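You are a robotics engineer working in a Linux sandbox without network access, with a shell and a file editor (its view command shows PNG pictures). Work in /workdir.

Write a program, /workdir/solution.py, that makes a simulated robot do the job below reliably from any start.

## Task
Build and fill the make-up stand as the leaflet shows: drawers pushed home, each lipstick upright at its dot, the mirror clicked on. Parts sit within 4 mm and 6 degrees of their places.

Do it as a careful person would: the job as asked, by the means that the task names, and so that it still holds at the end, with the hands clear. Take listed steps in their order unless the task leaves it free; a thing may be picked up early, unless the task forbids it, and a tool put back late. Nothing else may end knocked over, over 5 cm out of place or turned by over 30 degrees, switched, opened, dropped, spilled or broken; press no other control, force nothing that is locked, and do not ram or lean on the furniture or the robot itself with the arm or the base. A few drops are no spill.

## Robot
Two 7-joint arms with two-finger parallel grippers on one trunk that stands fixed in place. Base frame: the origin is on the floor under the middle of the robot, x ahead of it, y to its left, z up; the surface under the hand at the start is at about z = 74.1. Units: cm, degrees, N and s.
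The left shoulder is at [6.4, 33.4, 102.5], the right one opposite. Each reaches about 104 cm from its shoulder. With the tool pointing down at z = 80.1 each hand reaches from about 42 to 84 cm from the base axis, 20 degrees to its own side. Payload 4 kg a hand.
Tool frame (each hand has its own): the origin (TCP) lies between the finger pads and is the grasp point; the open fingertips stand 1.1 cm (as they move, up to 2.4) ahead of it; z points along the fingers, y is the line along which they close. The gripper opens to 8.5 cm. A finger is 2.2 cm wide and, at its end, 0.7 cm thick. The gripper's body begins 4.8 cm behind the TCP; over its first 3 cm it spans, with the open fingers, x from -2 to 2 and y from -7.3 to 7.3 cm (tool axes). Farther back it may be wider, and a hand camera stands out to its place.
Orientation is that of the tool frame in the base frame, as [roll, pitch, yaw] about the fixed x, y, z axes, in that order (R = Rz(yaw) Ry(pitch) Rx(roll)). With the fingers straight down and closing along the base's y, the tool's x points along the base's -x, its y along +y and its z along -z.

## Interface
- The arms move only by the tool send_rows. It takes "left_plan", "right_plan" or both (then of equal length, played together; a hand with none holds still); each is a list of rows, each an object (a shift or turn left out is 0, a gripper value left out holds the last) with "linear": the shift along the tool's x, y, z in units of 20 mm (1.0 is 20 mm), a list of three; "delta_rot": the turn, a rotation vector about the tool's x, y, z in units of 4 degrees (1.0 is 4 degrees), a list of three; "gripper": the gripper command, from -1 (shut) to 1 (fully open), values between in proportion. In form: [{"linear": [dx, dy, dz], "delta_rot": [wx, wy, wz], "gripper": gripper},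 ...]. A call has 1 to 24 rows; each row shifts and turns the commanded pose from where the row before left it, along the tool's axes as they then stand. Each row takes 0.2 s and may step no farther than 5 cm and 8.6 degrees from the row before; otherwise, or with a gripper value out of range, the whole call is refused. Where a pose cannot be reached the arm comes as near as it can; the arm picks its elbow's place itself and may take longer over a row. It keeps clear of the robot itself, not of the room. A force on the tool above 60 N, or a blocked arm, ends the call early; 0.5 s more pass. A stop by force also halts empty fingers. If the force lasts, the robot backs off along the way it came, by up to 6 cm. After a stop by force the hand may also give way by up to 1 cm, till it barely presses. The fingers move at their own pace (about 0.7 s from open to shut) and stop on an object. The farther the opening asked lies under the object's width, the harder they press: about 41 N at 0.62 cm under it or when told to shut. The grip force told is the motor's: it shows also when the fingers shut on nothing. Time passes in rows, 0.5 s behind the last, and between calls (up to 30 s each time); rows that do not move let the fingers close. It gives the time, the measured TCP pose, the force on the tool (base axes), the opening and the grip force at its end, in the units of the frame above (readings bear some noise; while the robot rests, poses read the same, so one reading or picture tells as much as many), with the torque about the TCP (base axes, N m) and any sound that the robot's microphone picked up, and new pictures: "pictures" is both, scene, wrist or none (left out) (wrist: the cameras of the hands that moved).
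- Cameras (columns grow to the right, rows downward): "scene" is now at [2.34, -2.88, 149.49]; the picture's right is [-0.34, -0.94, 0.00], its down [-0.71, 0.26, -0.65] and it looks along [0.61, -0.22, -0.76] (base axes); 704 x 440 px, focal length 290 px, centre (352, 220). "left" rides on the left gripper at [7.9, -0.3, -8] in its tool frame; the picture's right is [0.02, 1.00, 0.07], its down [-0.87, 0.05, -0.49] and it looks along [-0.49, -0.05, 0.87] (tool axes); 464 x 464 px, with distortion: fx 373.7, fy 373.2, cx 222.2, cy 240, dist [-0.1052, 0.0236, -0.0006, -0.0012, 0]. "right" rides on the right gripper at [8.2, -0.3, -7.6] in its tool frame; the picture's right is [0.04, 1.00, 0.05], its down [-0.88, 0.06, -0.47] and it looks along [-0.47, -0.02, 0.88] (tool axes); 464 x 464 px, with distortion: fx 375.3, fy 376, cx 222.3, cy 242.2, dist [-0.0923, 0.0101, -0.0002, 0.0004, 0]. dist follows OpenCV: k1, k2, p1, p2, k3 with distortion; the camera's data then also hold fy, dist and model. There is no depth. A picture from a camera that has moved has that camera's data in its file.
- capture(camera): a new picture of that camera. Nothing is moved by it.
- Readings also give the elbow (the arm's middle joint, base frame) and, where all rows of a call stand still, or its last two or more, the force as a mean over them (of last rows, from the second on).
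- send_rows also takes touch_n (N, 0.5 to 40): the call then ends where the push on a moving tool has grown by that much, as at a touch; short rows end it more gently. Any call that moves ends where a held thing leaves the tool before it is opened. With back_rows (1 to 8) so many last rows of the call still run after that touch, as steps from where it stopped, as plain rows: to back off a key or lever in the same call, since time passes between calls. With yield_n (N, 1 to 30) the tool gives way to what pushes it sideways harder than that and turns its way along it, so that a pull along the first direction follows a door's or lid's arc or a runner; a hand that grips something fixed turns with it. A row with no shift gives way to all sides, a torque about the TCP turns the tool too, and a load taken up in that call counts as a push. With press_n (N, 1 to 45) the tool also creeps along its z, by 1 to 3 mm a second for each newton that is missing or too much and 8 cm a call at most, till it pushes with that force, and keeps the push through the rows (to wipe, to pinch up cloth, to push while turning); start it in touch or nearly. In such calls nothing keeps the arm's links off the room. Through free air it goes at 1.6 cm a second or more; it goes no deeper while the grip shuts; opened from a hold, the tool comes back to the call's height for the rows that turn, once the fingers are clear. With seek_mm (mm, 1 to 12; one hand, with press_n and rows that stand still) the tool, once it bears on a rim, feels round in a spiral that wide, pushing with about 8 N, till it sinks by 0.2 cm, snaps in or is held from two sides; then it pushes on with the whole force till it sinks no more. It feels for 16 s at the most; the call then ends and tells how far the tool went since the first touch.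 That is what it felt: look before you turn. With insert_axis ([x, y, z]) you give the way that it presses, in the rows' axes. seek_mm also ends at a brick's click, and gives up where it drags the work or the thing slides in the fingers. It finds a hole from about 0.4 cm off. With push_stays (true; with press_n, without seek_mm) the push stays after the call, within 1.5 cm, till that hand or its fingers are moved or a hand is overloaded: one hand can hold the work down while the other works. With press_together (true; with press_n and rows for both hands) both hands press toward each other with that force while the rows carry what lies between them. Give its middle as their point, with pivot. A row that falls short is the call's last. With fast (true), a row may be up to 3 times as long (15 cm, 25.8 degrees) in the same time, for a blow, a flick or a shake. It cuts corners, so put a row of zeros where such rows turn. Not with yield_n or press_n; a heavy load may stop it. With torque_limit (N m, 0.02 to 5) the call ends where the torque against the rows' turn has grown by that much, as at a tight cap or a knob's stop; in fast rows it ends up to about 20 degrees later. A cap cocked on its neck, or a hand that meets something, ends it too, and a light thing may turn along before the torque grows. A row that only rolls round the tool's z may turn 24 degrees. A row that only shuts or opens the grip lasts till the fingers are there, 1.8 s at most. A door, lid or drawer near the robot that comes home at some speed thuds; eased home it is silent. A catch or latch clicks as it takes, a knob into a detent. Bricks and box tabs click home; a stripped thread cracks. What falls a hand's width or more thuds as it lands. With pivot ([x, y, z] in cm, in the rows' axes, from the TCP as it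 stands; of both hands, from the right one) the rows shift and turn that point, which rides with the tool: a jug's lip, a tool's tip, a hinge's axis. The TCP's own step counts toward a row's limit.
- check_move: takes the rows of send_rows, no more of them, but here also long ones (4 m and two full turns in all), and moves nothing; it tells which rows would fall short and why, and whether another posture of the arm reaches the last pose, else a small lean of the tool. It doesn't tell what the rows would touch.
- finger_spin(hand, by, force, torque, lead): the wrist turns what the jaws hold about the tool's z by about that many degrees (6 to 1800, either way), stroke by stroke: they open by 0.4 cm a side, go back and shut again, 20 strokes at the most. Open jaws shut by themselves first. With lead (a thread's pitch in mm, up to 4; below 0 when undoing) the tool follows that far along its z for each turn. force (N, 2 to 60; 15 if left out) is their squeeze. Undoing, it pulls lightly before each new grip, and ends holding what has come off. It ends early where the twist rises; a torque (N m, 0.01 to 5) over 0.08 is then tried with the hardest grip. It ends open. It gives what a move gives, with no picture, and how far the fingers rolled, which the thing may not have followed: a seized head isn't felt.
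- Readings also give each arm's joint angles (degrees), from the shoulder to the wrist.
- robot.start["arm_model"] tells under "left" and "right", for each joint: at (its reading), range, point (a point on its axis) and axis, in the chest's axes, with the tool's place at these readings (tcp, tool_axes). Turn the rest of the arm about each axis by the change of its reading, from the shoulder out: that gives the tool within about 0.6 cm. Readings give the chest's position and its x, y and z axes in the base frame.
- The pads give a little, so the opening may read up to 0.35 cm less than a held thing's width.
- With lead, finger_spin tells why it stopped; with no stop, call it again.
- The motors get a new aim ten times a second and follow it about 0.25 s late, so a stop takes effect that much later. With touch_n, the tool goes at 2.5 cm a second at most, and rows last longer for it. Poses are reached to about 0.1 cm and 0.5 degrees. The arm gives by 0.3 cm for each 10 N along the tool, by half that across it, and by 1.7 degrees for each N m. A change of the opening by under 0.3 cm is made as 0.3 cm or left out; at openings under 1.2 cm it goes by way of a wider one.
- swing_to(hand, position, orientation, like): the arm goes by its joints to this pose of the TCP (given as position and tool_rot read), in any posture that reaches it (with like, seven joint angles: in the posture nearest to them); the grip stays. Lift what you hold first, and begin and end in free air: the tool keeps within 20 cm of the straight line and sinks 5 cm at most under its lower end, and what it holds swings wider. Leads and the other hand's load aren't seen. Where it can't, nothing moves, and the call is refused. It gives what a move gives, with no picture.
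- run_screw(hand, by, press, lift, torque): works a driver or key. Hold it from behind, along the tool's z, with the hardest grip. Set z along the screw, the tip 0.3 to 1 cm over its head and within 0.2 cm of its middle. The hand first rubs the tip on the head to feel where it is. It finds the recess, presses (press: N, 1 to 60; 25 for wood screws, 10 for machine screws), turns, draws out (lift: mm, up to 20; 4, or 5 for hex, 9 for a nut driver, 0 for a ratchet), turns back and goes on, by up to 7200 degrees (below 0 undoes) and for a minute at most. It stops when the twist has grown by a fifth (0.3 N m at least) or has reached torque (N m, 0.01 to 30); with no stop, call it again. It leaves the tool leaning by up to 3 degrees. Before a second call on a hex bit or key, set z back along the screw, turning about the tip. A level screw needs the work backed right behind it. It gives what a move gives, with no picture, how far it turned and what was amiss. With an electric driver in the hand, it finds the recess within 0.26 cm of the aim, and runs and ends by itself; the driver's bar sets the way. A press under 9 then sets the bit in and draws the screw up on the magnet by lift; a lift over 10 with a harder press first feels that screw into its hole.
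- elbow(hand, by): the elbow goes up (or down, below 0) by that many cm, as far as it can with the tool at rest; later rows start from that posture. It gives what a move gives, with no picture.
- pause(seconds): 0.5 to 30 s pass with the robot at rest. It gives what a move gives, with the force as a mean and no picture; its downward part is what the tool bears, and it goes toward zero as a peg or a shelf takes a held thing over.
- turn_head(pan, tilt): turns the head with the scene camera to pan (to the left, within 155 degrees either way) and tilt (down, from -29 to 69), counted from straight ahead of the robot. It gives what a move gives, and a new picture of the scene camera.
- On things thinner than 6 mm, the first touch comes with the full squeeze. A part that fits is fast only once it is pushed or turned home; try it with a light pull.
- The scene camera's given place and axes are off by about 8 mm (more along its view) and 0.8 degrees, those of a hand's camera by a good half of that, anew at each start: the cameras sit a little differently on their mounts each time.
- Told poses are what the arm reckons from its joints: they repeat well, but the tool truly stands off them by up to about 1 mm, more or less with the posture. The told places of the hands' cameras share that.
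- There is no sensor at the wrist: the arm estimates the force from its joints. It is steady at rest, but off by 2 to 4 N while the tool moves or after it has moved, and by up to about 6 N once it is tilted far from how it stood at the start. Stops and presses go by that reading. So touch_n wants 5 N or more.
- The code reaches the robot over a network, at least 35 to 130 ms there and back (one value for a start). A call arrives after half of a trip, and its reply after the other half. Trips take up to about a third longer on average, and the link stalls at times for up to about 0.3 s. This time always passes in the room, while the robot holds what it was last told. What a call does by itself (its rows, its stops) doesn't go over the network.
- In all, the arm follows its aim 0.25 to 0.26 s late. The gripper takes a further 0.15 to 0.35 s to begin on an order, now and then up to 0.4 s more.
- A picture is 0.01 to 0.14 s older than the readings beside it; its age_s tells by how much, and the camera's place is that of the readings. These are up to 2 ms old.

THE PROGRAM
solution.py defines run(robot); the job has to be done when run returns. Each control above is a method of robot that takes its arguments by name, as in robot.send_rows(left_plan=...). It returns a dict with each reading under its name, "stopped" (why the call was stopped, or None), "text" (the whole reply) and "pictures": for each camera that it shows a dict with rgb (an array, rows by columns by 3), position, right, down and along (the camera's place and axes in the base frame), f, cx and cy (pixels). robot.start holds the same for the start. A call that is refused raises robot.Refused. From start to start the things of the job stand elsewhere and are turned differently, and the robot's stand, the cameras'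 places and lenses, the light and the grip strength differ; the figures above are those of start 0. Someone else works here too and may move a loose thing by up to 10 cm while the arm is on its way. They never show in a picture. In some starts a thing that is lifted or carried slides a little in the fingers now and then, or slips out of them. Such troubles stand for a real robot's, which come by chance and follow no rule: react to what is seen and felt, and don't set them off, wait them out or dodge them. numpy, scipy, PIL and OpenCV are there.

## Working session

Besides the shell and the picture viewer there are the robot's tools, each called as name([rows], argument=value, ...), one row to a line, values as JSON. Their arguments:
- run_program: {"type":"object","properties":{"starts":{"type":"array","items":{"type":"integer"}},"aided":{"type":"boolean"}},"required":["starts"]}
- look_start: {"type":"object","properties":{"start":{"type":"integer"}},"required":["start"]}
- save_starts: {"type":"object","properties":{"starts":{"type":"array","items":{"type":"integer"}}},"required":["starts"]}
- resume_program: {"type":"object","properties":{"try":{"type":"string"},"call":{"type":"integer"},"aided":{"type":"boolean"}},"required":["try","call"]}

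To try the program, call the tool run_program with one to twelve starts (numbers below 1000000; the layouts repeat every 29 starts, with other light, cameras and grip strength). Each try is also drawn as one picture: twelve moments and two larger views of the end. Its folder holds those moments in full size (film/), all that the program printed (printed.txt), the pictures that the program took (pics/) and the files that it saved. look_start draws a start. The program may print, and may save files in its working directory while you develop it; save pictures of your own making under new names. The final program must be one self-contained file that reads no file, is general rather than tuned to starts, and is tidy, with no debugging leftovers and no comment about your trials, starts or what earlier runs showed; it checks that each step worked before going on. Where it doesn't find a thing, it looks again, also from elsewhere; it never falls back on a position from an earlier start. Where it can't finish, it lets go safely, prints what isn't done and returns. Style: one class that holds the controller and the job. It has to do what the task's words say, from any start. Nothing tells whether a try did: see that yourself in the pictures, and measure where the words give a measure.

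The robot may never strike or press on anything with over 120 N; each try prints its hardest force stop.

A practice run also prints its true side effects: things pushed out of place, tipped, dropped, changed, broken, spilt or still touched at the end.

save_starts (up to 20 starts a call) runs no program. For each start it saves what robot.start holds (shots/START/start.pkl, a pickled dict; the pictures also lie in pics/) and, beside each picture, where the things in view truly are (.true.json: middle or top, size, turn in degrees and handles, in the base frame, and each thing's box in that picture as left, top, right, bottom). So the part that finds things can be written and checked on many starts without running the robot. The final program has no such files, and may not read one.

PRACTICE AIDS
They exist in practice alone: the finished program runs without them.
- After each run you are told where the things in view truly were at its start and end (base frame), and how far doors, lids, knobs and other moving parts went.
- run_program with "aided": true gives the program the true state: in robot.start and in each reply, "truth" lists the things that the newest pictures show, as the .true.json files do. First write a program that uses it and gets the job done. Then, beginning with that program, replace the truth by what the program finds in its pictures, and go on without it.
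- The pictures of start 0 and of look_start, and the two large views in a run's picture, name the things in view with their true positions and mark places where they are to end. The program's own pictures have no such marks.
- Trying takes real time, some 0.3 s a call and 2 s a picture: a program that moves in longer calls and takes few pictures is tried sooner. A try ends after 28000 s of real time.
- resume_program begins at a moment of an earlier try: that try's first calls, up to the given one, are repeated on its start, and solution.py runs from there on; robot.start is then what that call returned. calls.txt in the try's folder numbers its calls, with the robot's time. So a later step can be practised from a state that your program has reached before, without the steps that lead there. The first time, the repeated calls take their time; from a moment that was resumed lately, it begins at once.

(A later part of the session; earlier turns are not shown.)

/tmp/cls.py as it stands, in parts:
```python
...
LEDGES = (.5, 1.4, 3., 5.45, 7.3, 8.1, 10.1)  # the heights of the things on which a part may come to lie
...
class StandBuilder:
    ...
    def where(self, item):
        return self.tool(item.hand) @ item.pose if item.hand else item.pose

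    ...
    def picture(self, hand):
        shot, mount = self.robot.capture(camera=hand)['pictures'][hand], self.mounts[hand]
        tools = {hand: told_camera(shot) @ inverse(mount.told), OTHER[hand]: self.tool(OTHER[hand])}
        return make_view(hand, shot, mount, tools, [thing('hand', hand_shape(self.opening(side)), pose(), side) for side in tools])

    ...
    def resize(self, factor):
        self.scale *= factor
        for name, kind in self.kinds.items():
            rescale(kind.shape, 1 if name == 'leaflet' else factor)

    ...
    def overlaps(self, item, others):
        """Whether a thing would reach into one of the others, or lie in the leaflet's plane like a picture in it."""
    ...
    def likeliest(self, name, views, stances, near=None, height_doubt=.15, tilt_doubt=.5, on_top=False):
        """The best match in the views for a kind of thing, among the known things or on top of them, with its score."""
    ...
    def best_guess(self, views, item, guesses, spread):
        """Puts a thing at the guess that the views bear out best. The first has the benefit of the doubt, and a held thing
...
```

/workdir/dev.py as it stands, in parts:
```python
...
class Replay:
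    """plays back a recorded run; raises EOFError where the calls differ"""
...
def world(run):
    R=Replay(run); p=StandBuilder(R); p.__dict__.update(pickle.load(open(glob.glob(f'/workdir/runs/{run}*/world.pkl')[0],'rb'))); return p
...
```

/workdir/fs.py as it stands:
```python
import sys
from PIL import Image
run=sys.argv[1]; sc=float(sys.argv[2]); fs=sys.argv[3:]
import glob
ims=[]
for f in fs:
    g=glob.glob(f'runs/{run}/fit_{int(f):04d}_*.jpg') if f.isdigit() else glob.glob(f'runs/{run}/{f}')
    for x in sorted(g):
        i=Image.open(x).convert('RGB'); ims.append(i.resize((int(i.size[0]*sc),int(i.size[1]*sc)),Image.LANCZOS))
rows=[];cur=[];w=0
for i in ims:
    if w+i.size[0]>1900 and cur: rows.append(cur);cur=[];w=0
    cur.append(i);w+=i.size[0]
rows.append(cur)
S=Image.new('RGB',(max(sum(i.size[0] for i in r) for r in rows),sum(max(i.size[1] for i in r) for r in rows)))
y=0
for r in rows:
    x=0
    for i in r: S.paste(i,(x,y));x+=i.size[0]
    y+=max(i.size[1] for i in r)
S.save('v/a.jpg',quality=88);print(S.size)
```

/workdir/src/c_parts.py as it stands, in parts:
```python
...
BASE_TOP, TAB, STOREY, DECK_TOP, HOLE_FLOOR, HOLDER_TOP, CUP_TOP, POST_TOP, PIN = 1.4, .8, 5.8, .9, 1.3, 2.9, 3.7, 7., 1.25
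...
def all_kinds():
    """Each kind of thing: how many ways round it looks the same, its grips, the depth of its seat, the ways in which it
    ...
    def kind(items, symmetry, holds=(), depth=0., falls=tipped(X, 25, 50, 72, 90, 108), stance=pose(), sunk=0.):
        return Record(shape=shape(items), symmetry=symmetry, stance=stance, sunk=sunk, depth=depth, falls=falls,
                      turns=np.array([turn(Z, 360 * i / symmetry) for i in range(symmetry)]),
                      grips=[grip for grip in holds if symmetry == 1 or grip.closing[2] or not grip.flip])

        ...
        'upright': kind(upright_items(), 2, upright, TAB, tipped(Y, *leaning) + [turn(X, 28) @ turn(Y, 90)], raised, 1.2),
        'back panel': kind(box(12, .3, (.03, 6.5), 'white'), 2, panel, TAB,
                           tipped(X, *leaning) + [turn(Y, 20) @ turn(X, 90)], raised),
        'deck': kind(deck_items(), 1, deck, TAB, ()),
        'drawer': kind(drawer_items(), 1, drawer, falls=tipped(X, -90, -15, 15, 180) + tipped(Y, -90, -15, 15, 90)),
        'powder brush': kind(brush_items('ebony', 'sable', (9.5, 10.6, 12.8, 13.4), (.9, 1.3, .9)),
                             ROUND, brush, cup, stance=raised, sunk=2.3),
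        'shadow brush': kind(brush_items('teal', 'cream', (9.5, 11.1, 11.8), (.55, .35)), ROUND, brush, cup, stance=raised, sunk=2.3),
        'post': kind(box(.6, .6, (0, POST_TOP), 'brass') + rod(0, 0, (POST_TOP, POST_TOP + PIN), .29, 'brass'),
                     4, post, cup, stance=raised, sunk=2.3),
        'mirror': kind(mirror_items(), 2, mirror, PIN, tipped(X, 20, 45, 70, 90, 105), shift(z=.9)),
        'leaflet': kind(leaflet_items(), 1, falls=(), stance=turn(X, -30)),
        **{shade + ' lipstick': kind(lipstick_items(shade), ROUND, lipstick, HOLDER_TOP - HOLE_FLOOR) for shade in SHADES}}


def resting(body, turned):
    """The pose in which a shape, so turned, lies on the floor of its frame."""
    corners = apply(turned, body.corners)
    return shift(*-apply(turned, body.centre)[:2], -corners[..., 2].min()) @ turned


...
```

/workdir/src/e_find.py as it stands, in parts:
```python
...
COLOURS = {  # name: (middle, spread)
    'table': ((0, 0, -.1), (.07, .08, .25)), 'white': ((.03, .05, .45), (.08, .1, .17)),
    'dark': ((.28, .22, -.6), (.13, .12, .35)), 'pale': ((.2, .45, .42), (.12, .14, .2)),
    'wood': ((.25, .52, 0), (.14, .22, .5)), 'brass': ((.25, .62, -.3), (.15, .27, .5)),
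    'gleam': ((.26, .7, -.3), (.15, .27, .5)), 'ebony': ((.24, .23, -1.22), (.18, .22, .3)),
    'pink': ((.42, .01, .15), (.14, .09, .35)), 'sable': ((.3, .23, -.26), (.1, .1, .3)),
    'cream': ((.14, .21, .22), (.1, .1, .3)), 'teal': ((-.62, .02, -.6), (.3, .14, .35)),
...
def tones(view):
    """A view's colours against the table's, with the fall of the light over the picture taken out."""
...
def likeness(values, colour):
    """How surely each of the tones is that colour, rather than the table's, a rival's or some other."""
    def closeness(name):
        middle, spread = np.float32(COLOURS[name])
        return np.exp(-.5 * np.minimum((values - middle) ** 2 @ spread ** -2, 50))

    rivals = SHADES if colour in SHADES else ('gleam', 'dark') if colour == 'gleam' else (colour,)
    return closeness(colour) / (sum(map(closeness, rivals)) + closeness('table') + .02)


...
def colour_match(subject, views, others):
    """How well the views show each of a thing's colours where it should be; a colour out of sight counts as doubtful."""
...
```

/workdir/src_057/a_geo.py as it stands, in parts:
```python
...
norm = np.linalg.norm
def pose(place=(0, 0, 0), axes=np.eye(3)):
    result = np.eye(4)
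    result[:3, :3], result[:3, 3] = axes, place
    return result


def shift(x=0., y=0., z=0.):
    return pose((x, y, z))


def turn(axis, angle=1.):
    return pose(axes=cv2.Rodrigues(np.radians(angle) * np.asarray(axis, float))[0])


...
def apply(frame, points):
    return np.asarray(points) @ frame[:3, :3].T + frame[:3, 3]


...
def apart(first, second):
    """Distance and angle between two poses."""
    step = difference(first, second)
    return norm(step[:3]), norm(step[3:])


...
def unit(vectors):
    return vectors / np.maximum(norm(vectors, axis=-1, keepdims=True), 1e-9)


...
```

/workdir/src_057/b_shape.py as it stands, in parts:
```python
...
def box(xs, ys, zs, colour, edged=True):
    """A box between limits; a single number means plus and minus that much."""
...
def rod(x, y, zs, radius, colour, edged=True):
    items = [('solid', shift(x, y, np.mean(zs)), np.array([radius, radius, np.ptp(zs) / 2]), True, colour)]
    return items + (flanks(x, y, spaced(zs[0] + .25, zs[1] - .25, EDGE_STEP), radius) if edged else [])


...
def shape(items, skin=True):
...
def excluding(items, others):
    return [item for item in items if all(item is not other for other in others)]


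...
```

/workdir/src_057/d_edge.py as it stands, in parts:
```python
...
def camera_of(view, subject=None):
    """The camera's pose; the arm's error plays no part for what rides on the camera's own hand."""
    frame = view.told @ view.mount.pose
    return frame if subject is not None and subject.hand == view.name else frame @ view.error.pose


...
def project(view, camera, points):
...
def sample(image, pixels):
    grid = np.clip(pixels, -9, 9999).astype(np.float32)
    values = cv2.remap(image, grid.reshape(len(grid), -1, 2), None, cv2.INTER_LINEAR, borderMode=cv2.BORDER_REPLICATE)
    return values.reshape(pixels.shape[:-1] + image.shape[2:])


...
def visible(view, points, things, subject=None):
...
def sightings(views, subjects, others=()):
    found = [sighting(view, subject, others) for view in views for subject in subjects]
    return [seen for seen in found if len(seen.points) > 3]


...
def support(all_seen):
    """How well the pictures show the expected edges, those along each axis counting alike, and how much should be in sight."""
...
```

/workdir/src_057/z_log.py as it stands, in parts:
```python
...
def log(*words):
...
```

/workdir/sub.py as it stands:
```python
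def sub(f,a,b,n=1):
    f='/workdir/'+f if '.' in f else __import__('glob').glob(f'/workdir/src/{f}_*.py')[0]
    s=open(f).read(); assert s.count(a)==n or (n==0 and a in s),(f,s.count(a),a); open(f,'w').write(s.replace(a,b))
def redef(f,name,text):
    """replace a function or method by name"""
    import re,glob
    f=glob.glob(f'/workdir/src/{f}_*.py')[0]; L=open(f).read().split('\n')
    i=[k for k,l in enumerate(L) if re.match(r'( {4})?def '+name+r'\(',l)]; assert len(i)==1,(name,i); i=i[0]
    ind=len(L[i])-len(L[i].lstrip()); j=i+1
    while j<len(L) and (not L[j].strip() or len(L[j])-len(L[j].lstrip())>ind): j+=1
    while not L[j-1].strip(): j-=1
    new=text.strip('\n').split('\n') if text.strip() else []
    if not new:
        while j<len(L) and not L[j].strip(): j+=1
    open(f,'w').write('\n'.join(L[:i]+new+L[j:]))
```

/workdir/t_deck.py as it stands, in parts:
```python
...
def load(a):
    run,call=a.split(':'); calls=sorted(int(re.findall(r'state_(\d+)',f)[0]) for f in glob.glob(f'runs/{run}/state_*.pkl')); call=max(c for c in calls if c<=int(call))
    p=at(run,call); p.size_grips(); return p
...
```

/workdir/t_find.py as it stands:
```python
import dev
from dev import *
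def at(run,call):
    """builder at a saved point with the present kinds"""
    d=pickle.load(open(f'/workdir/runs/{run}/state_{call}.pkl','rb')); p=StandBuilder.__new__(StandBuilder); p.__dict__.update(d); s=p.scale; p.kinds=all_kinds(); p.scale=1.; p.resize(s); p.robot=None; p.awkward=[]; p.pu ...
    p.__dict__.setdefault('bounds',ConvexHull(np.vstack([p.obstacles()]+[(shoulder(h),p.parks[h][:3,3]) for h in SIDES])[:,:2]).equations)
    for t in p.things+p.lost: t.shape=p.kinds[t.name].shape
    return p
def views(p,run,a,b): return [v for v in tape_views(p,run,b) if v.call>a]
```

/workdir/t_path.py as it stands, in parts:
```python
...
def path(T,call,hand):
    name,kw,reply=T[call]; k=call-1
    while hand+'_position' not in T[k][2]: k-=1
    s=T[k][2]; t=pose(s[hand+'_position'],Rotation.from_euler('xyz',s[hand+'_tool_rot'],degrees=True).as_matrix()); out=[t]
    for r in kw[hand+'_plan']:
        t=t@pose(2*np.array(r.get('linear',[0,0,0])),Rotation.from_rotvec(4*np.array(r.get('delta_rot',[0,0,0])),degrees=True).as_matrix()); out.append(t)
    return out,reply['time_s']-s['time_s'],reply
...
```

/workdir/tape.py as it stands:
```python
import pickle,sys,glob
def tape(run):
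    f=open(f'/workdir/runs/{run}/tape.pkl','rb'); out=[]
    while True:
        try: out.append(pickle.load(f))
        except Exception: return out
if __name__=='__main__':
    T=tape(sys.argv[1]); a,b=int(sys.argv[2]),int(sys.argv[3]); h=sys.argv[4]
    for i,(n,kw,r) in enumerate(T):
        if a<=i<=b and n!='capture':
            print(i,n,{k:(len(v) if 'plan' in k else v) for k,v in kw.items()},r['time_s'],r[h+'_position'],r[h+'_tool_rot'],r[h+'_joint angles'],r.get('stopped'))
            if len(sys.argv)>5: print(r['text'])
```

View /workdir/v/a.jpg

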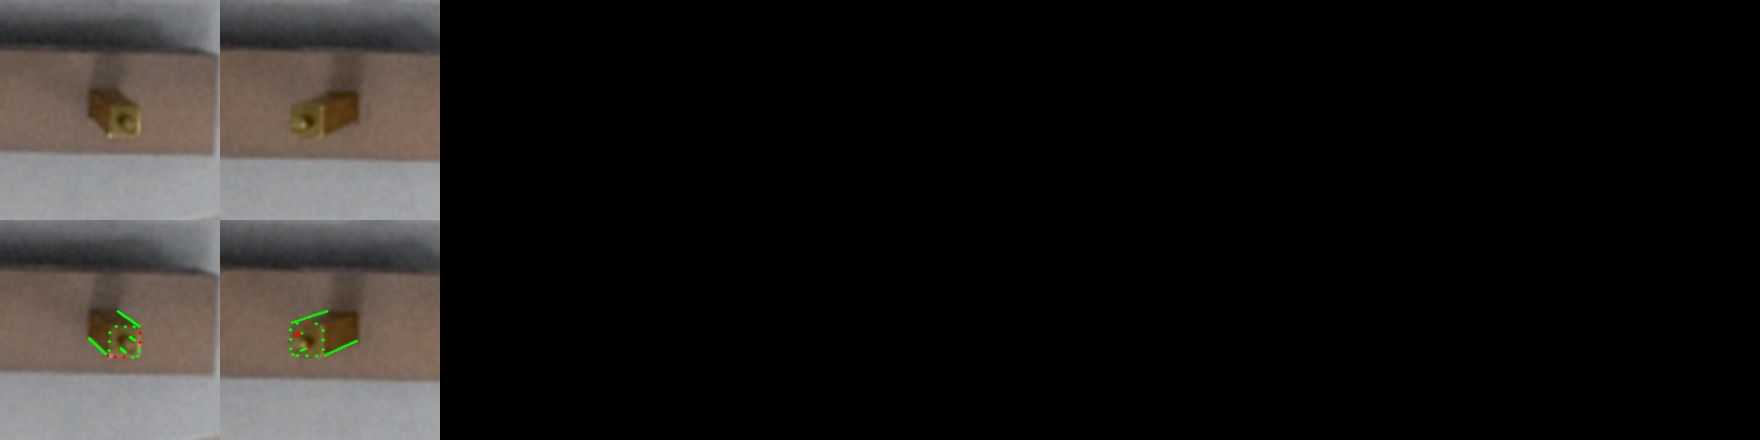

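```bash
cd /workdir && cat > t_postcol.py <<'EOF'
from t_find import *
import re,os
out={}
for d in sorted(glob.glob('runs/05[0378]_*')+glob.glob('runs/06[01]_*')):
    run=d[5:]
    L=open(d+'/log.txt').read()
    m=re.findall(r'^(\d+) \S+ measure post (\S+)',L,re.M)
    if not m or not os.path.exists(d+'/world.pkl'): continue
    c=int(m[0][0]); p=world(run); 
    R=Replay(run); V=[]; p.robot=R
    for i,(n,kw,r) in enumerate(R.T[:c+1 if '144' not in run else 687]):
        if n=='capture' and (i<60 or i==c or i>672 and '144' in run): R.i=i-1; v=p.picture(kw['camera']); v.call=i; V.append(v)
        elif n!='capture': p.state=r
    post=[t for t in p.things if t.name=='post'][0]; oth=excluding(p.things,[post])
    if '144' in run: post.pose=shift(49.95,-20.12,75.2)@turn(Z,2)
    p.best_guess(V,post,[post.pose@turn(Z,a) for a in range(0,90,9)],[.2,.2,.05,.5,.5,3])
    rows=[]
    for v in V:
        b=post.shape; C=camera_of(v); P=apply(post.pose,b.skin); N=b.normals@post.pose[:3,:3].T
        s=((N*unit(C[:3,3]-P)).sum(1)>.3)&(b.skin[:,2]>post.sunk+.3)&visible(v,P,[post]+(oth if v.call<60 else []),post)
        if s.sum(): rows.append(np.c_[sample(tones(v),project(v,C,P[s])),N[s,2],np.full(s.sum(),v.call>=60)])
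    T=np.vstack(rows); out[run]=T
    r=support(sightings(V[:-1],[post],oth))
    print(run,np.round(r,2),round(colour_match(post,V[:-1],oth),2),'side',np.median(T[T[:,3]<.5,:3],0).round(2),'top',np.median(T[T[:,3]>.5,:3],0).round(2),flush=True)
    for v in V: v.rgb=None; v.smooth=v.smooth.astype(np.float16); v.tones=None
    p.robot=None; p.troubles=None; pickle.dump((p.__dict__,V),open(f'w/post_{run}.pkl','wb'))
pickle.dump(out,open('w/postcol.pkl','wb'))
EOF
timeout 560 python t_postcol.py
```

```text
050_start100 [  0.56 175.93] 0.71 side [ 0.39  1.05 -0.37] top [0.16 0.61 0.01]
050_start101 [ 0.81 31.  ] 0.77 side [ 0.5   0.77 -0.61] top [ 0.23  0.56 -0.14]
050_start102 [ 0.69 41.51] 0.84 side [ 0.32  0.68 -0.52] top [0.18 0.54 0.2 ]
050_start103 [ 0.69 41.39] 0.84 side [ 0.4   0.58 -0.48] top [0.22 0.47 0.24]
050_start104 [ 0.65 43.14] 0.86 side [ 0.43  0.9  -0.49] top [ 0.2   0.59 -0.12]
050_start105 [ 0.67 82.59] 0.83 side [ 0.42  0.45 -0.41] top [0.26 0.49 0.22]
050_start107 [ 0.61 79.26] 0.74 side [ 0.21  0.72 -0.31] top [ 0.17  0.54 -0.15]
053_start115 [ 0.72 98.93] 0.85 side [ 0.47  0.48 -0.61] top [0.2  0.39 0.12]
053_start116 [ 0.5  87.52] 0.86 side [ 0.36  0.61 -0.43] top [0.22 0.42 0.04]
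053_start117 [ 0.72 73.43] 0.75 side [ 0.37  0.76 -0.4 ] top [ 0.23  0.6  -0.01]
053_start118 [ 0.73 69.21] 0.45 side [ 0.46  1.35 -0.32] top [0.2  0.76 0.27]
053_start119 [ 0.77 66.5 ] 0.79 side [ 0.32  0.37 -0.61] top [0.19 0.33 0.03]
053_start120 [ 0.72 40.46] 0.93 side [ 0.35  0.5  -0.5 ] top [0.17 0.36 0.27]
053_start121 [ 0.66 99.62] 0.93 side [ 0.3   0.54 -0.41] top [ 0.19  0.45 -0.05]
057_start123 [ 0.67 70.08] 0.6 side [ 0.49  0.78 -0.64] top [ 0.27  0.52 -0.06]
057_start124 [  0.61 101.13] 0.93 side [ 0.3   0.61 -0.49] top [0.18 0.48 0.05]
057_start125 [ 0.63 63.79] 0.63 side [ 0.6   0.79 -0.57] top [ 0.3   0.58 -0.13]
057_start126 [  0.82 127.61] 0.83 side [ 0.32  0.57 -0.7 ] top [ 0.18  0.36 -0.14]
057_start127 [ 0.64 48.91] 0.71 side [ 0.49  0.8  -0.33] top [0.26 0.58 0.12]
057_start128 [ 0.67 79.  ] 0.76 side [ 0.41  0.69 -0.45] top [0.22 0.39 0.01]
057_start129 [  0.76 133.55] 0.94 side [ 0.33  0.56 -0.43] top [ 0.2   0.46 -0.02]
057_start130 [ 0.79 27.07] 0.88 side [ 0.39  0.51 -0.52] top [ 0.17  0.28 -0.21]
058_start130 [ 0.72 27.44] 0.89 side [ 0.41  0.55 -0.53] top [0.09 0.21 0.22]
058_start137 [  0.64 130.86] 0.53 side [ 0.56  1.5  -0.39] top [ 0.24  0.76 -0.06]
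058_start140 [ 0.79 47.43] 0.72 side [ 0.43  1.16 -0.38] top [0.18 0.57 0.06]
058_start143 [ 0.62 74.44] 0.57 side [ 0.42  0.89 -0.35] top [0.22 0.72 0.04]
058_start146 [ 0.63 71.29] 0.7 side [ 0.45  0.93 -0.39] top [0.23 0.75 0.06]
058_start150 [ 0.68 75.21] 0.84 side [ 0.21  0.73 -0.18] top [0.18 0.54 0.07]
058_start153 [ 0.72 58.81] 0.72 side [ 0.41  0.81 -0.46] top [ 0.2   0.66 -0.03]
058_start155 [ 0.77 59.44] 0.87 side [ 0.35  0.54 -0.29] top [0.23 0.82 0.15]
060_start130 [ 0.71 29.59] 0.9 side [ 0.37  0.46 -0.57] top [ 0.22  0.48 -0.16]
060_start131 [ 0.77 72.27] 0.88 side [ 0.3   0.43 -0.44] top [0.13 0.16 0.13]
060_start132 [ 0.84 40.08] 0.79 side [ 0.34  0.92 -0.66] top [0.17 0.48 0.02]
060_start133 [ 0.67 35.86] 0.77 side [ 0.35  1.   -0.55] top [ 0.16  0.53 -0.05]
060_start141 [ 0.71 80.47] 0.83 side [ 0.34  0.78 -0.64] top [ 0.18  0.58 -0.05]
060_start142 [ 0.5  76.96] 0.9 side [ 0.46  0.59 -0.47] top [ 0.24  0.48 -0.15]
060_start154 [  0.62 113.6 ] 0.88 side [ 0.56  1.02 -0.59] top [ 0.23  0.59 -0.21]
060_start179 [ 0.74 72.12] 0.87 side [ 0.2   0.47 -0.44] top [ 0.18  0.41 -0.19]
061_start134 [ 0.7  65.57] 0.8 side [ 0.61  0.82 -0.41] top [0.33 0.62 0.  ]
061_start135 [ 0.81 46.09] 0.87 side [ 0.39  0.56 -0.45] top [0.2  0.34 0.08]
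061_start136 [  0.76 104.08] 0.74 side [ 0.28  0.64 -0.13] top [0.17 0.55 0.45]
061_start138 [ 0.67 28.47] 0.57 side [ 0.46  1.3  -0.58] top [ 0.17  0.79 -0.08]
061_start139 [ 0.6  86.95] 0.85 side [ 0.47  0.54 -0.18] top [0.25 0.44 0.12]
061_start144 [  0.6  214.47] 0.7 side [ 0.4   0.9  -0.64] top [ 0.2   0.65 -0.08]
061_start145 [  0.74 108.73] 0.69 side [ 0.44  1.07 -0.46] top [0.23 0.78 0.04]
061_start147 [ 0.73 61.28] 0.64 side [ 0.45  0.98 -0.32] top [0.25 0.85 0.1 ]
```

```bash
cd /workdir && cat > e19.py <<'EOF'
from sub import *
sub('c', """kind(box(.6, .6, (0, POST_TOP), 'brass') + rod(0, 0, (POST_TOP, POST_TOP + PIN), .29, 'brass'),""", """kind(box(.6, .6, (0, POST_TOP), 'gold') + rod(0, 0, (POST_TOP, POST_TOP + PIN), .29, 'gold'),""")
sub('e', """    'gleam': ((.26, .7, -.3), (.15, .27, .5)), 'ebony': ((.24, .23, -1.22), (.18, .22, .3)),
""", """    'gleam': ((.26, .7, -.3), (.15, .27, .5)), 'gold': ((.35, .85, -.35), (.17, .33, .4)),
    'ebony': ((.24, .23, -1.22), (.18, .22, .3)),
""")
sub('e', """('gleam', 'dark') if colour == 'gleam' else (colour,)""", """(colour, 'dark') if colour in ('gleam', 'gold') else (colour,)""")
EOF
python e19.py; cat > t_post2.py <<'EOF'
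from t_find import *
import dev
res=[]
for f in sorted(glob.glob('w/post_0*.pkl'))[int(sys.argv[1])::2]:
    d,V=pickle.load(open(f,'rb')); p=StandBuilder.__new__(StandBuilder); p.__dict__.update(d); s=p.scale; p.kinds=all_kinds(); p.scale=1.; p.resize(s)
    for t in p.things: t.shape=p.kinds[t.name].shape
    for v in V: v.smooth=v.smooth.astype(np.float32)
    V=[v for v in V if v.call<60]
    post=[t for t in p.things if t.name=='post'][0]; p.things=excluding(p.things,[post])
    near=np.mean([t.pose[:3,3] for t in p.things if 'brush' in t.name],0)+5*Z
    sc,it=p.likeliest('post',V,[(p.kinds['post'].stance,2.3)],near)
    p.things.append(post); sc2,it2=p.likeliest('post',V,[(p.kinds['post'].stance,2.3)],near)
    print(f[7:-4],round(sc,2),round(apart(it.pose,post.pose)[0],1),'false',round(sc2,2),'col',round(colour_match(post,V,p.things),2),flush=True)
EOF
(python t_post2.py 0 > /tmp/a0 & python t_post2.py 1 > /tmp/a1; wait); cat /tmp/a0 /tmp/a1 | sort -k2 -n | paste - - | column -t
```

```text
bash: column: command not found
```

```bash
cd /workdir && cat /tmp/a0 /tmp/a1 | sort -k2 -n | paste - -
```

```text
058_start143 0.35 0.1 false 0.15 col 0.68	061_start138 0.35 0.1 false 0.06 col 0.68
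060_start179 0.38 0.0 false 0.12 col 0.55	061_start144 0.39 0.1 false 0.06 col 0.65
057_start127 0.4 0.1 false 0.06 col 0.64	060_start142 0.4 0.2 false 0.12 col 0.82
058_start137 0.41 0.0 false 0.14 col 0.61	061_start134 0.41 0.1 false 0.08 col 0.78
057_start123 0.42 0.1 false 0.09 col 0.57	058_start130 0.42 0.1 false 0.05 col 0.62
061_start139 0.42 0.0 false 0.12 col 0.76	050_start105 0.43 0.0 false 0.09 col 0.69
053_start116 0.43 0.3 false 0.15 col 0.79	053_start119 0.43 0.1 false 0.08 col 0.43
058_start155 0.43 0.0 false 0.15 col 0.66	057_start124 0.44 0.1 false 0.08 col 0.75
057_start125 0.44 0.1 false 0.06 col 0.76	057_start130 0.44 0.1 false 0.05 col 0.71
061_start135 0.44 0.1 false 0.07 col 0.64	050_start100 0.45 0.0 false 0.08 col 0.8
050_start107 0.45 0.3 false 0.12 col 0.66	053_start115 0.45 0.1 false 0.08 col 0.68
061_start147 0.45 0.0 false 0.1 col 0.8	053_start121 0.46 0.1 false 0.1 col 0.74
058_start140 0.46 0.0 false 0.09 col 0.68	060_start130 0.46 0.1 false 0.05 col 0.6
053_start117 0.47 0.0 false 0.12 col 0.71	053_start118 0.47 0.0 false 0.14 col 0.61
060_start131 0.47 0.2 false 0.08 col 0.61	060_start133 0.47 0.2 false 0.05 col 0.76
060_start154 0.48 0.0 false 0.06 col 0.85	053_start120 0.49 0.1 false 0.06 col 0.69
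057_start128 0.5 0.1 false 0.06 col 0.73	050_start102 0.51 0.1 false 0.11 col 0.69
050_start101 0.52 0.2 false 0.06 col 0.65	050_start103 0.52 0.2 false 0.11 col 0.72
057_start126 0.52 0.0 false 0.06 col 0.66	058_start150 0.52 0.1 false 0.15 col 0.78
058_start153 0.52 0.1 false 0.07 col 0.69	057_start129 0.53 0.0 false 0.12 col 0.74
058_start146 0.53 0.1 false 0.09 col 0.75	061_start136 0.53 0.1 false 0.13 col 0.73
060_start141 0.54 0.1 false 0.07 col 0.81	050_start104 0.57 0.1 false 0.07 col 0.78
060_start132 0.6 0.1 false 0.07 col 0.81	061_start145 0.62 0.0 false 0.2 col 0.86
0 2s likeliest post 0.45 19 [51.09 -47.7 74.54]	0 2s likeliest post 0.52 19 [37.71 -38.37 73.78]
0 4s likeliest post 0.06 59 [37.79 -39.79 73.76]	0 6s likeliest post 0.52 19 [40.68 -48.29 73.98]
0 7s likeliest post 0.08 59 [50.8 -42.49 74.6]	0 8s likeliest post 0.11 59 [40.95 -46.12 74]
0 8s likeliest post 0.51 19 [40.42 -44.78 74.06]	0 10s likeliest post 0.11 59 [41.2 -42.83 74.06]
0 10s likeliest post 0.43 19 [58.93 -22.85 74.32]	0 11s likeliest post 0.57 1 [46.65 -48.5 75.07]
0 13s likeliest post 0.07 59 [46.25 -47 74.98]	0 13s likeliest post 0.09 59 [59.94 -20.75 74.44]
0 15s likeliest post 0.45 19 [47.33 -21.61 74.8]	0 15s likeliest post 0.45 19 [50.13 -20.29 75.06]
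0 18s likeliest post 0.12 59 [48.22 -19.43 74.92]	0 20s likeliest post 0.08 59 [49.39 -18.3 75.14]
0 20s likeliest post 0.43 19 [44.19 -48.98 74.37]	0 21s likeliest post 0.47 19 [52.29 -39.02 74.56]
0 22s likeliest post 0.15 59 [43.79 -49.99 74.3]	0 24s likeliest post 0.12 59 [53.02 -36.51 74.58]
0 24s likeliest post 0.47 19 [52.18 -19.38 74.44]	0 28s likeliest post 0.14 59 [50.32 -14.61 74.46]
0 28s likeliest post 0.43 59 [50.91 -16.37 74.36]	0 29s likeliest post 0.49 19 [43.73 -26.84 73.7]
0 31s likeliest post 0.08 59 [48.73 -25.4 74.39]	0 32s likeliest post 0.06 59 [43.26 -28.06 73.67]
0 33s likeliest post 0.46 19 [56.49 -23.74 74.28]	0 35s likeliest post 0.42 59 [48.27 -7.51 74.55]
0 37s likeliest post 0.10 59 [59.04 -27.11 74.23]	0 38s likeliest post 0.09 59 [50.34 -9.54 74.58]
0 38s likeliest post 0.44 19 [48.96 -26.88 73.54]	0 40s likeliest post 0.44 19 [58.78 -23.39 74.17]
0 41s likeliest post 0.08 59 [48.48 -28.24 73.53]	0 43s likeliest post 0.52 19 [45.94 -40.41 75.27]
0 44s likeliest post 0.06 59 [57.47 -24.06 74.17]	0 46s likeliest post 0.06 59 [48.03 -39.59 75.27]
0 48s likeliest post 0.40 59 [52.79 -34.53 75.15]	0 48s likeliest post 0.50 19 [51.41 -56.03 74.46]
0 51s likeliest post 0.06 59 [53.3 -51.05 74.46]	0 52s likeliest post 0.06 59 [51.68 -35.48 75.1]
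0 53s likeliest post 0.44 19 [37.67 -38.31 73.84]	0 53s likeliest post 0.53 2 [51.03 -47.74 74.58]
0 55s likeliest post 0.05 59 [28.83 -38.69 73.82]	0 57s likeliest post 0.12 59 [50.72 -40.25 74.56]
0 59s likeliest post 0.41 59 [61.72 -35.2 75.11]	0 61s likeliest post 0.42 59 [37.69 -38.31 73.87]
0 63s likeliest post 0.05 59 [43.35 -30.24 73.97]	0 63s likeliest post 0.14 59 [61.95 -30.33 75.17]
0 65s likeliest post 0.46 19 [47.6 -21.95 73.76]	0 68s likeliest post 0.09 59 [48.29 -17.69 73.86]
0 68s likeliest post 0.35 59 [56.81 -31.17 73.36]	0 68s likeliest post 0.53 2 [52.31 -39.04 74.6]
0 72s likeliest post 0.09 59 [52.96 -36.78 74.6]	0 72s likeliest post 0.15 59 [57.04 -29.05 73.41]
0 73s likeliest post 0.52 19 [56.35 -23.84 74.21]	0 74s likeliest post 0.52 19 [49.03 -26.79 73.53]
0 77s likeliest post 0.07 59 [48.26 -24.83 73.49]	0 77s likeliest post 0.15 59 [57.03 -21.25 74.27]
0 79s likeliest post 0.43 19 [45.84 -40.4 75.18]	0 79s likeliest post 0.46 19 [37.67 -38.3 73.87]
0 81s likeliest post 0.05 59 [28.71 -38.65 73.83]	0 82s likeliest post 0.60 1 [40.56 -48.27 74.08]
0 83s likeliest post 0.15 59 [47.56 -39.91 75.13]	0 84s likeliest post 0.47 19 [40.44 -44.77 73.99]
0 85s likeliest post 0.07 59 [41.06 -43.65 74.12]	0 86s likeliest post 0.54 1 [55.6 -6.75 74.51]
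0 87s likeliest post 0.08 59 [42.86 -42.14 74.02]	0 89s likeliest post 0.47 19 [46.77 -48.42 75.01]
0 90s likeliest post 0.07 59 [57.33 -8.32 74.53]	0 92s likeliest post 0.05 59 [46.2 -38.06 75.01]
0 92s likeliest post 0.48 19 [58.75 -23.33 74.11]	0 97s likeliest post 0.06 59 [59.62 -18.53 74.15]
0 97s likeliest post 0.40 59 [55.46 -15.65 73.8]	0 101s likeliest post 0.12 59 [51.28 -7.55 73.87]
0 101s likeliest post 0.41 59 [58.92 -22.81 74.35]	0 104s likeliest post 0.08 59 [60.38 -26.68 74.38]
0 105s likeliest post 0.38 59 [56.49 -23.8 74.37]	0 106s likeliest post 0.53 19 [47.34 -21.53 74.9]
0 109s likeliest post 0.12 59 [57.06 -21.62 74.35]	0 110s likeliest post 0.13 59 [48.36 -19.41 75.03]
0 111s likeliest post 0.44 19 [38.16 -44.69 74.22]	0 114s likeliest post 0.07 59 [30.33 -35.78 74.2]
0 114s likeliest post 0.42 59 [53.73 -36.62 73.56]	0 117s likeliest post 0.35 59 [43.46 -50.93 73.85]
0 118s likeliest post 0.12 59 [52.52 -32.51 73.57]	0 119s likeliest post 0.62 1 [44.23 -49.05 74.4]
0 120s likeliest post 0.06 59 [44.44 -41.15 73.79]	0 123s likeliest post 0.20 59 [42.82 -43.93 74.47]
0 124s likeliest post 0.39 59 [50.07 -20.28 75.18]	0 128s likeliest post 0.06 59 [49.13 -15.77 75.14]
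0 130s likeliest post 0.45 19 [52.22 -19.4 74.45]	0 134s likeliest post 0.10 59 [50.41 -14.77 74.47]
```

```bash
cd /workdir && grep -B3 "REFOUND post" runs/0[3456]*/log.txt | grep -v "start144" | grep post | cut -c1-140; ls t_*.py; cat t_refind.py 2>/dev/null | head -40
```

```text
runs/038_start28/log.txt-822 1270s likeliest post 0.56 4 [49.72 -17.73 78.13]
runs/038_start28/log.txt:822 1270s REFOUND post [49.72 -17.73 78.13 89.2 1.2 171.2]
runs/038_start44/log.txt-743 1327s likeliest post 0.64 1 [54.08 -36.25 73.67]
runs/038_start44/log.txt:743 1327s REFOUND post [54.08 -36.25 73.69 0.5 0.3 -1.1]
runs/045_start56/log.txt-816 1373s likeliest post 0.57 1 [56.99 -19.65 73.52]
runs/045_start56/log.txt:816 1373s REFOUND post [56.99 -19.65 73.6 89.8 1.7 121.2]
runs/058_start155/log.txt-1160 1727s measure post 0.36 [-0.02 -0.05 0.06 -0.74 0.92 -0.13] [0 0.01 0 -0.01 0 0] [0 0.01 0 -0.01 0 0]
runs/058_start155/log.txt-1160 1728s likeliest post 0.60 1 [48.71 -26.81 75.17]
runs/058_start155/log.txt:1160 1728s REFOUND post [48.71 -26.81 75.44 88.3 -4 51.4]
t_alarm.py
t_b.py
t_deck.py
t_dr.py
t_find.py
t_flat.py
t_g.py
t_hand.py
t_hole.py
t_lay.py
t_leaf.py
t_nudge.py
t_path.py
t_perch.py
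t_post.py
t_post2.py
t_postcol.py
t_pull.py
t_rule.py
t_rule2.py
t_sag.py
t_slide.py
t_slide1.py
t_swing.py
t_w.py
t_way.py
t_why.py
```

```bash
cd /workdir && cat > t_post3.py <<'EOF'
from t_find import *
import re
for run,call in (('038_start28',822),('038_start44',743),('045_start56',816),('058_start155',1160),('061_start144',686),('061_start144',782)):
    st=max(int(re.findall(r'state_(\d+)',f)[0]) for f in glob.glob(f'runs/{run}/state_*.pkl') if int(re.findall(r'state_(\d+)',f)[0])<call)
    p=at(run,st); V=views(p,run,st,call)
    post=[t for t in p.things+p.lost if t.name=='post'][0]; near=np.r_[apply(p.where(post),post.shape.centre)[:2],p.height+2]; p.things=excluding(p.things,[post]); kind=p.kinds['post']
    stances = [(kind.stance, kind.sunk)] + [(resting(kind.shape, fall), 0.) for fall in kind.falls]
    perches = [(shift(z=z * p.scale) @ stance, 0.) for stance, _ in stances[1:] for z in LEDGES if abs(stance[2, :2]).max() > .99 or z in LEDGES[1:3]]
    for col in (((.35, .85, -.35), (.17, .33, .4)),((.32, .78, -.3), (.17, .34, .45))):
        COLOURS['gold']=col
        a=p.likeliest('post',V,stances,near,.4,6); b=p.likeliest('post',V,perches,near,.4,6,True)
        print('R',run,col[0],[(round(s,2),i.pose[:3,3].round(1).tolist(),round(colour_match(i,V,p.things),2)) for s,i in (a,b) if i],flush=True)
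EOF
python t_post3.py | grep ^R
```

```text
R 038_start28 (0.35, 0.85, -0.35) [(np.float64(0.47), [50.7, -11.2, 78.2], np.float64(0.76)), (np.float64(0.51), [49.7, -17.7, 78.1], np.float64(0.77))]
R 038_start28 (0.32, 0.78, -0.3) [(np.float64(0.51), [50.7, -11.2, 78.2], np.float64(0.83)), (np.float64(0.54), [49.7, -17.7, 78.1], np.float64(0.83))]
R 038_start44 (0.35, 0.85, -0.35) [(np.float64(0.35), [54.1, -36.3, 73.7], np.float64(0.45)), (np.float64(0.16), [54.1, -35.8, 74.9], np.float64(0.44))]
R 038_start44 (0.32, 0.78, -0.3) [(np.float64(0.41), [54.1, -36.3, 73.7], np.float64(0.54)), (np.float64(0.19), [54.1, -35.8, 74.9], np.float64(0.5))]
R 045_start56 (0.35, 0.85, -0.35) [(np.float64(0.39), [57.0, -19.6, 73.5], np.float64(0.54)), (np.float64(0.39), [57.0, -19.6, 73.5], np.float64(0.54))]
R 045_start56 (0.32, 0.78, -0.3) [(np.float64(0.43), [57.0, -19.6, 73.5], np.float64(0.6)), (np.float64(0.43), [57.0, -19.6, 73.5], np.float64(0.6))]
R 058_start155 (0.35, 0.85, -0.35) [(np.float64(0.53), [48.7, -26.8, 75.1], np.float64(0.78)), (np.float64(0.58), [48.7, -26.8, 75.2], np.float64(0.85))]
R 058_start155 (0.32, 0.78, -0.3) [(np.float64(0.55), [48.7, -26.8, 75.2], np.float64(0.82)), (np.float64(0.54), [48.7, -26.8, 75.2], np.float64(0.81))]
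R 061_start144 (0.35, 0.85, -0.35) [(np.float64(0.4), [50.1, -20.2, 75.2], np.float64(0.66)), (np.float64(0.2), [50.0, -20.2, 77.6], np.float64(0.53))]
R 061_start144 (0.32, 0.78, -0.3) [(np.float64(0.4), [50.1, -20.2, 75.2], np.float64(0.65)), (np.float64(0.2), [50.0, -20.2, 77.6], np.float64(0.55))]
R 061_start144 (0.35, 0.85, -0.35) [(np.float64(0.5), [85.7, 76.9, 74.9], np.float64(0.93)), (np.float64(0.41), [83.1, 76.6, 77.6], np.float64(0.84))]
R 061_start144 (0.32, 0.78, -0.3) [(np.float64(0.5), [85.7, 76.9, 74.9], np.float64(0.94)), (np.float64(0.43), [83.1, 76.6, 77.6], np.float64(0.89))]
```

```bash
cd /workdir && python fs.py 061_start144 0.5 774 865 1074 1079; cat > t_post4.py <<'EOF'
from t_find import *
import dev,re
cands=[]
orig=dev.colour_match
def spy(subject,views,others):
    b=subject.shape; picks=np.flatnonzero(b.skin[:,2]>=subject.sunk); T=[np.zeros((0,3))]
    for v in views:
        C=camera_of(v); P=apply(subject.pose,b.skin[picks]); s=(b.normals[picks]@subject.pose[:3,:3].T*unit(C[:3,3]-P)).sum(1)>.3
        s&=visible(v,P,[subject]+others,subject)
        if s.any(): T.append(sample(tones(v),project(v,C,P[s])))
    su,am=support(sightings(views,[subject],others))
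    if not p.overlaps(subject,others): cands.append((case,norm(apply(subject.pose,b.centre)-true),su*am/(am+8),np.vstack(T)))
    return 0.01
dev.colour_match=spy
if sys.argv[1]=='0':
  for f in sorted(glob.glob('w/post_0*.pkl')):
    d,V=pickle.load(open(f,'rb')); p=StandBuilder.__new__(StandBuilder); p.__dict__.update(d); s=p.scale; p.kinds=all_kinds(); p.scale=1.; p.resize(s)
    for t in p.things: t.shape=p.kinds[t.name].shape
    for v in V: v.smooth=v.smooth.astype(np.float32)
    V=[v for v in V if v.call<60]; case=f[7:-4]
    post=[t for t in p.things if t.name=='post'][0]; p.things=excluding(p.things,[post]); true=apply(post.pose,post.shape.centre)
    p.likeliest('post',V,[(p.kinds['post'].stance,2.3)],np.mean([t.pose[:3,3] for t in p.things if 'brush' in t.name],0)+5*Z)
else:
  for run,call,tp in (('038_start28',822,[49.72,-17.73,78.13,89.2,1.2,171.2]),('038_start44',743,[54.08,-36.25,73.69,0,0,0]),('045_start56',816,[56.99,-19.65,73.6,89.8,1.7,121.2]),('058_start155',1160,[48.71,-26.81,75.44,88.3,-4,51.4]),('061_start144',686,[50,-20.1,75.2,0,0,0]),('061_start144',782,[50,-20.1,75.2,0,0,0])):
    st=max(int(re.findall(r'state_(\d+)',f)[0]) for f in glob.glob(f'runs/{run}/state_*.pkl') if int(re.findall(r'state_(\d+)',f)[0])<call)
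    p=at(run,st); V=views(p,run,st,call); case=f're {run} {call}'
    post=[t for t in p.things+p.lost if t.name=='post'][0]; near=np.r_[apply(p.where(post),post.shape.centre)[:2],p.height+2]; p.things=excluding(p.things,[post]); kind=p.kinds['post']
    true=apply(pose(tp[:3],Rotation.from_euler('xyz',tp[3:],degrees=True).as_matrix()),kind.shape.centre)
    stances = [(kind.stance, kind.sunk)] + [(resting(kind.shape, fall), 0.) for fall in kind.falls]
    perches = [(shift(z=z * p.scale) @ stance, 0.) for stance, _ in stances[1:] for z in LEDGES if abs(stance[2, :2]).max() > .99 or z in LEDGES[1:3]]
    p.likeliest('post',V,stances,near,.4,6); p.likeliest('post',V,perches,near,.4,6,True)
pickle.dump(cands,open(f'w/cands{sys.argv[1]}.pkl','wb'))
EOF
(python t_post4.py 0 >/dev/null & python t_post4.py 1 > /dev/null; wait)
cat > t_post5.py <<'EOF'
from dev import *
C=pickle.load(open('w/cands0.pkl','rb'))+pickle.load(open('w/cands1.pkl','rb'))
def cl(T,m,s): return np.exp(-.5*np.minimum((T-m)**2@np.array(s)**-2.,50))
def ev(m,s,w):
    R={}
    for case,d,e,T in C:
        c=cl(T,m,s); sc=e*np.r_[.2,c/(c+w*cl(T,*COLOURS['dark'])+cl(T,*COLOURS['table'])+.02)].mean()
        r=R.setdefault(case,[0,0]); 
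        if d<1.3: r[0]=max(r[0],sc)
        elif d>2.5: r[1]=max(r[1],sc)
    S=np.array([v for k,v in R.items() if k[:2]!='re']); 
    print(m,s,w,'true',np.percentile(S[:,0],[0,10,50]).round(2),'false',np.percentile(S[:,1],[50,90,100]).round(2),'margin',(S[:,0]-S[:,1]).min().round(2),'re',[np.round(v,2).tolist() for k,v in R.items() if k[:2]=='re'])
ev(*COLOURS['brass'],0)
for m,s in (((.33,.78,-.3),(.18,.36,.5)),((.33,.78,-.3),(.18,.3,.5)),((.35,.85,-.35),(.2,.36,.5)),((.35,.9,-.35),(.2,.42,.5))):
    for w in (0,.1,.3,1): ev(m,s,w)
EOF
python t_post5.py
```

```text
(1392, 928)
(0.25, 0.62, -0.3) (0.15, 0.27, 0.5) 0 true [0.33 0.39 0.53] false [0.26 0.32 0.38] margin -0.0 re [[0.57, 0.31], [0.62, 0.14], [0.57, 0.26], [0.59, 0.31], [0.39, 0.22], [0.0, 0.53]]
(0.33, 0.78, -0.3) (0.18, 0.36, 0.5) 0 true [0.42 0.47 0.59] false [0.25 0.31 0.38] margin 0.09 re [[0.6, 0.31], [0.61, 0.13], [0.56, 0.25], [0.61, 0.32], [0.5, 0.23], [0.0, 0.55]]
(0.33, 0.78, -0.3) (0.18, 0.36, 0.5) 0.1 true [0.41 0.46 0.56] false [0.22 0.27 0.3 ] margin 0.15 re [[0.59, 0.3], [0.57, 0.13], [0.53, 0.24], [0.61, 0.32], [0.48, 0.21], [0.0, 0.53]]
(0.33, 0.78, -0.3) (0.18, 0.36, 0.5) 0.3 true [0.4  0.45 0.53] false [0.19 0.23 0.26] margin 0.17 re [[0.58, 0.29], [0.52, 0.12], [0.5, 0.23], [0.61, 0.31], [0.46, 0.19], [0.0, 0.52]]
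(0.33, 0.78, -0.3) (0.18, 0.36, 0.5) 1 true [0.37 0.42 0.49] false [0.14 0.18 0.21] margin 0.19 re [[0.56, 0.26], [0.42, 0.1], [0.44, 0.21], [0.6, 0.3], [0.42, 0.16], [0.0, 0.51]]
(0.33, 0.78, -0.3) (0.18, 0.3, 0.5) 0 true [0.4  0.45 0.57] false [0.23 0.29 0.35] margin 0.1 re [[0.59, 0.3], [0.59, 0.13], [0.53, 0.24], [0.6, 0.31], [0.46, 0.22], [0.0, 0.53]]
(0.33, 0.78, -0.3) (0.18, 0.3, 0.5) 0.1 true [0.38 0.45 0.54] false [0.19 0.24 0.28] margin 0.15 re [[0.58, 0.29], [0.54, 0.12], [0.51, 0.23], [0.6, 0.31], [0.44, 0.19], [0.0, 0.52]]
(0.33, 0.78, -0.3) (0.18, 0.3, 0.5) 0.3 true [0.36 0.44 0.51] false [0.15 0.21 0.23] margin 0.17 re [[0.57, 0.27], [0.48, 0.11], [0.47, 0.21], [0.6, 0.3], [0.42, 0.17], [0.0, 0.51]]
(0.33, 0.78, -0.3) (0.18, 0.3, 0.5) 1 true [0.32 0.41 0.47] false [0.11 0.15 0.2 ] margin 0.19 re [[0.55, 0.25], [0.38, 0.09], [0.42, 0.19], [0.59, 0.29], [0.38, 0.15], [0.0, 0.5]]
(0.35, 0.85, -0.35) (0.2, 0.36, 0.5) 0 true [0.43 0.47 0.59] false [0.24 0.3  0.36] margin 0.11 re [[0.59, 0.3], [0.6, 0.13], [0.54, 0.25], [0.61, 0.32], [0.52, 0.23], [0.0, 0.53]]
(0.35, 0.85, -0.35) (0.2, 0.36, 0.5) 0.1 true [0.43 0.47 0.55] false [0.2  0.25 0.28] margin 0.17 re [[0.59, 0.29], [0.55, 0.12], [0.52, 0.24], [0.61, 0.31], [0.5, 0.21], [0.0, 0.52]]
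(0.35, 0.85, -0.35) (0.2, 0.36, 0.5) 0.3 true [0.41 0.46 0.52] false [0.16 0.22 0.24] margin 0.19 re [[0.57, 0.28], [0.49, 0.11], [0.48, 0.22], [0.6, 0.3], [0.47, 0.19], [0.0, 0.51]]
(0.35, 0.85, -0.35) (0.2, 0.36, 0.5) 1 true [0.39 0.43 0.49] false [0.12 0.16 0.2 ] margin 0.21 re [[0.55, 0.25], [0.39, 0.09], [0.42, 0.2], [0.6, 0.29], [0.44, 0.16], [0.0, 0.5]]
(0.35, 0.9, -0.35) (0.2, 0.42, 0.5) 0 true [0.46 0.49 0.59] false [0.25 0.31 0.37] margin 0.11 re [[0.6, 0.31], [0.6, 0.13], [0.55, 0.26], [0.62, 0.32], [0.54, 0.24], [0.0, 0.53]]
(0.35, 0.9, -0.35) (0.2, 0.42, 0.5) 0.1 true [0.45 0.49 0.56] false [0.21 0.27 0.29] margin 0.16 re [[0.59, 0.3], [0.56, 0.13], [0.53, 0.25], [0.61, 0.32], [0.52, 0.22], [0.0, 0.52]]
(0.35, 0.9, -0.35) (0.2, 0.42, 0.5) 0.3 true [0.44 0.48 0.54] false [0.18 0.23 0.25] margin 0.19 re [[0.58, 0.28], [0.51, 0.11], [0.5, 0.23], [0.61, 0.31], [0.5, 0.2], [0.0, 0.51]]
(0.35, 0.9, -0.35) (0.2, 0.42, 0.5) 1 true [0.42 0.45 0.5 ] false [0.14 0.17 0.21] margin 0.23 re [[0.56, 0.25], [0.4, 0.09], [0.44, 0.21], [0.6, 0.29], [0.46, 0.18], [0.0, 0.5]]
```

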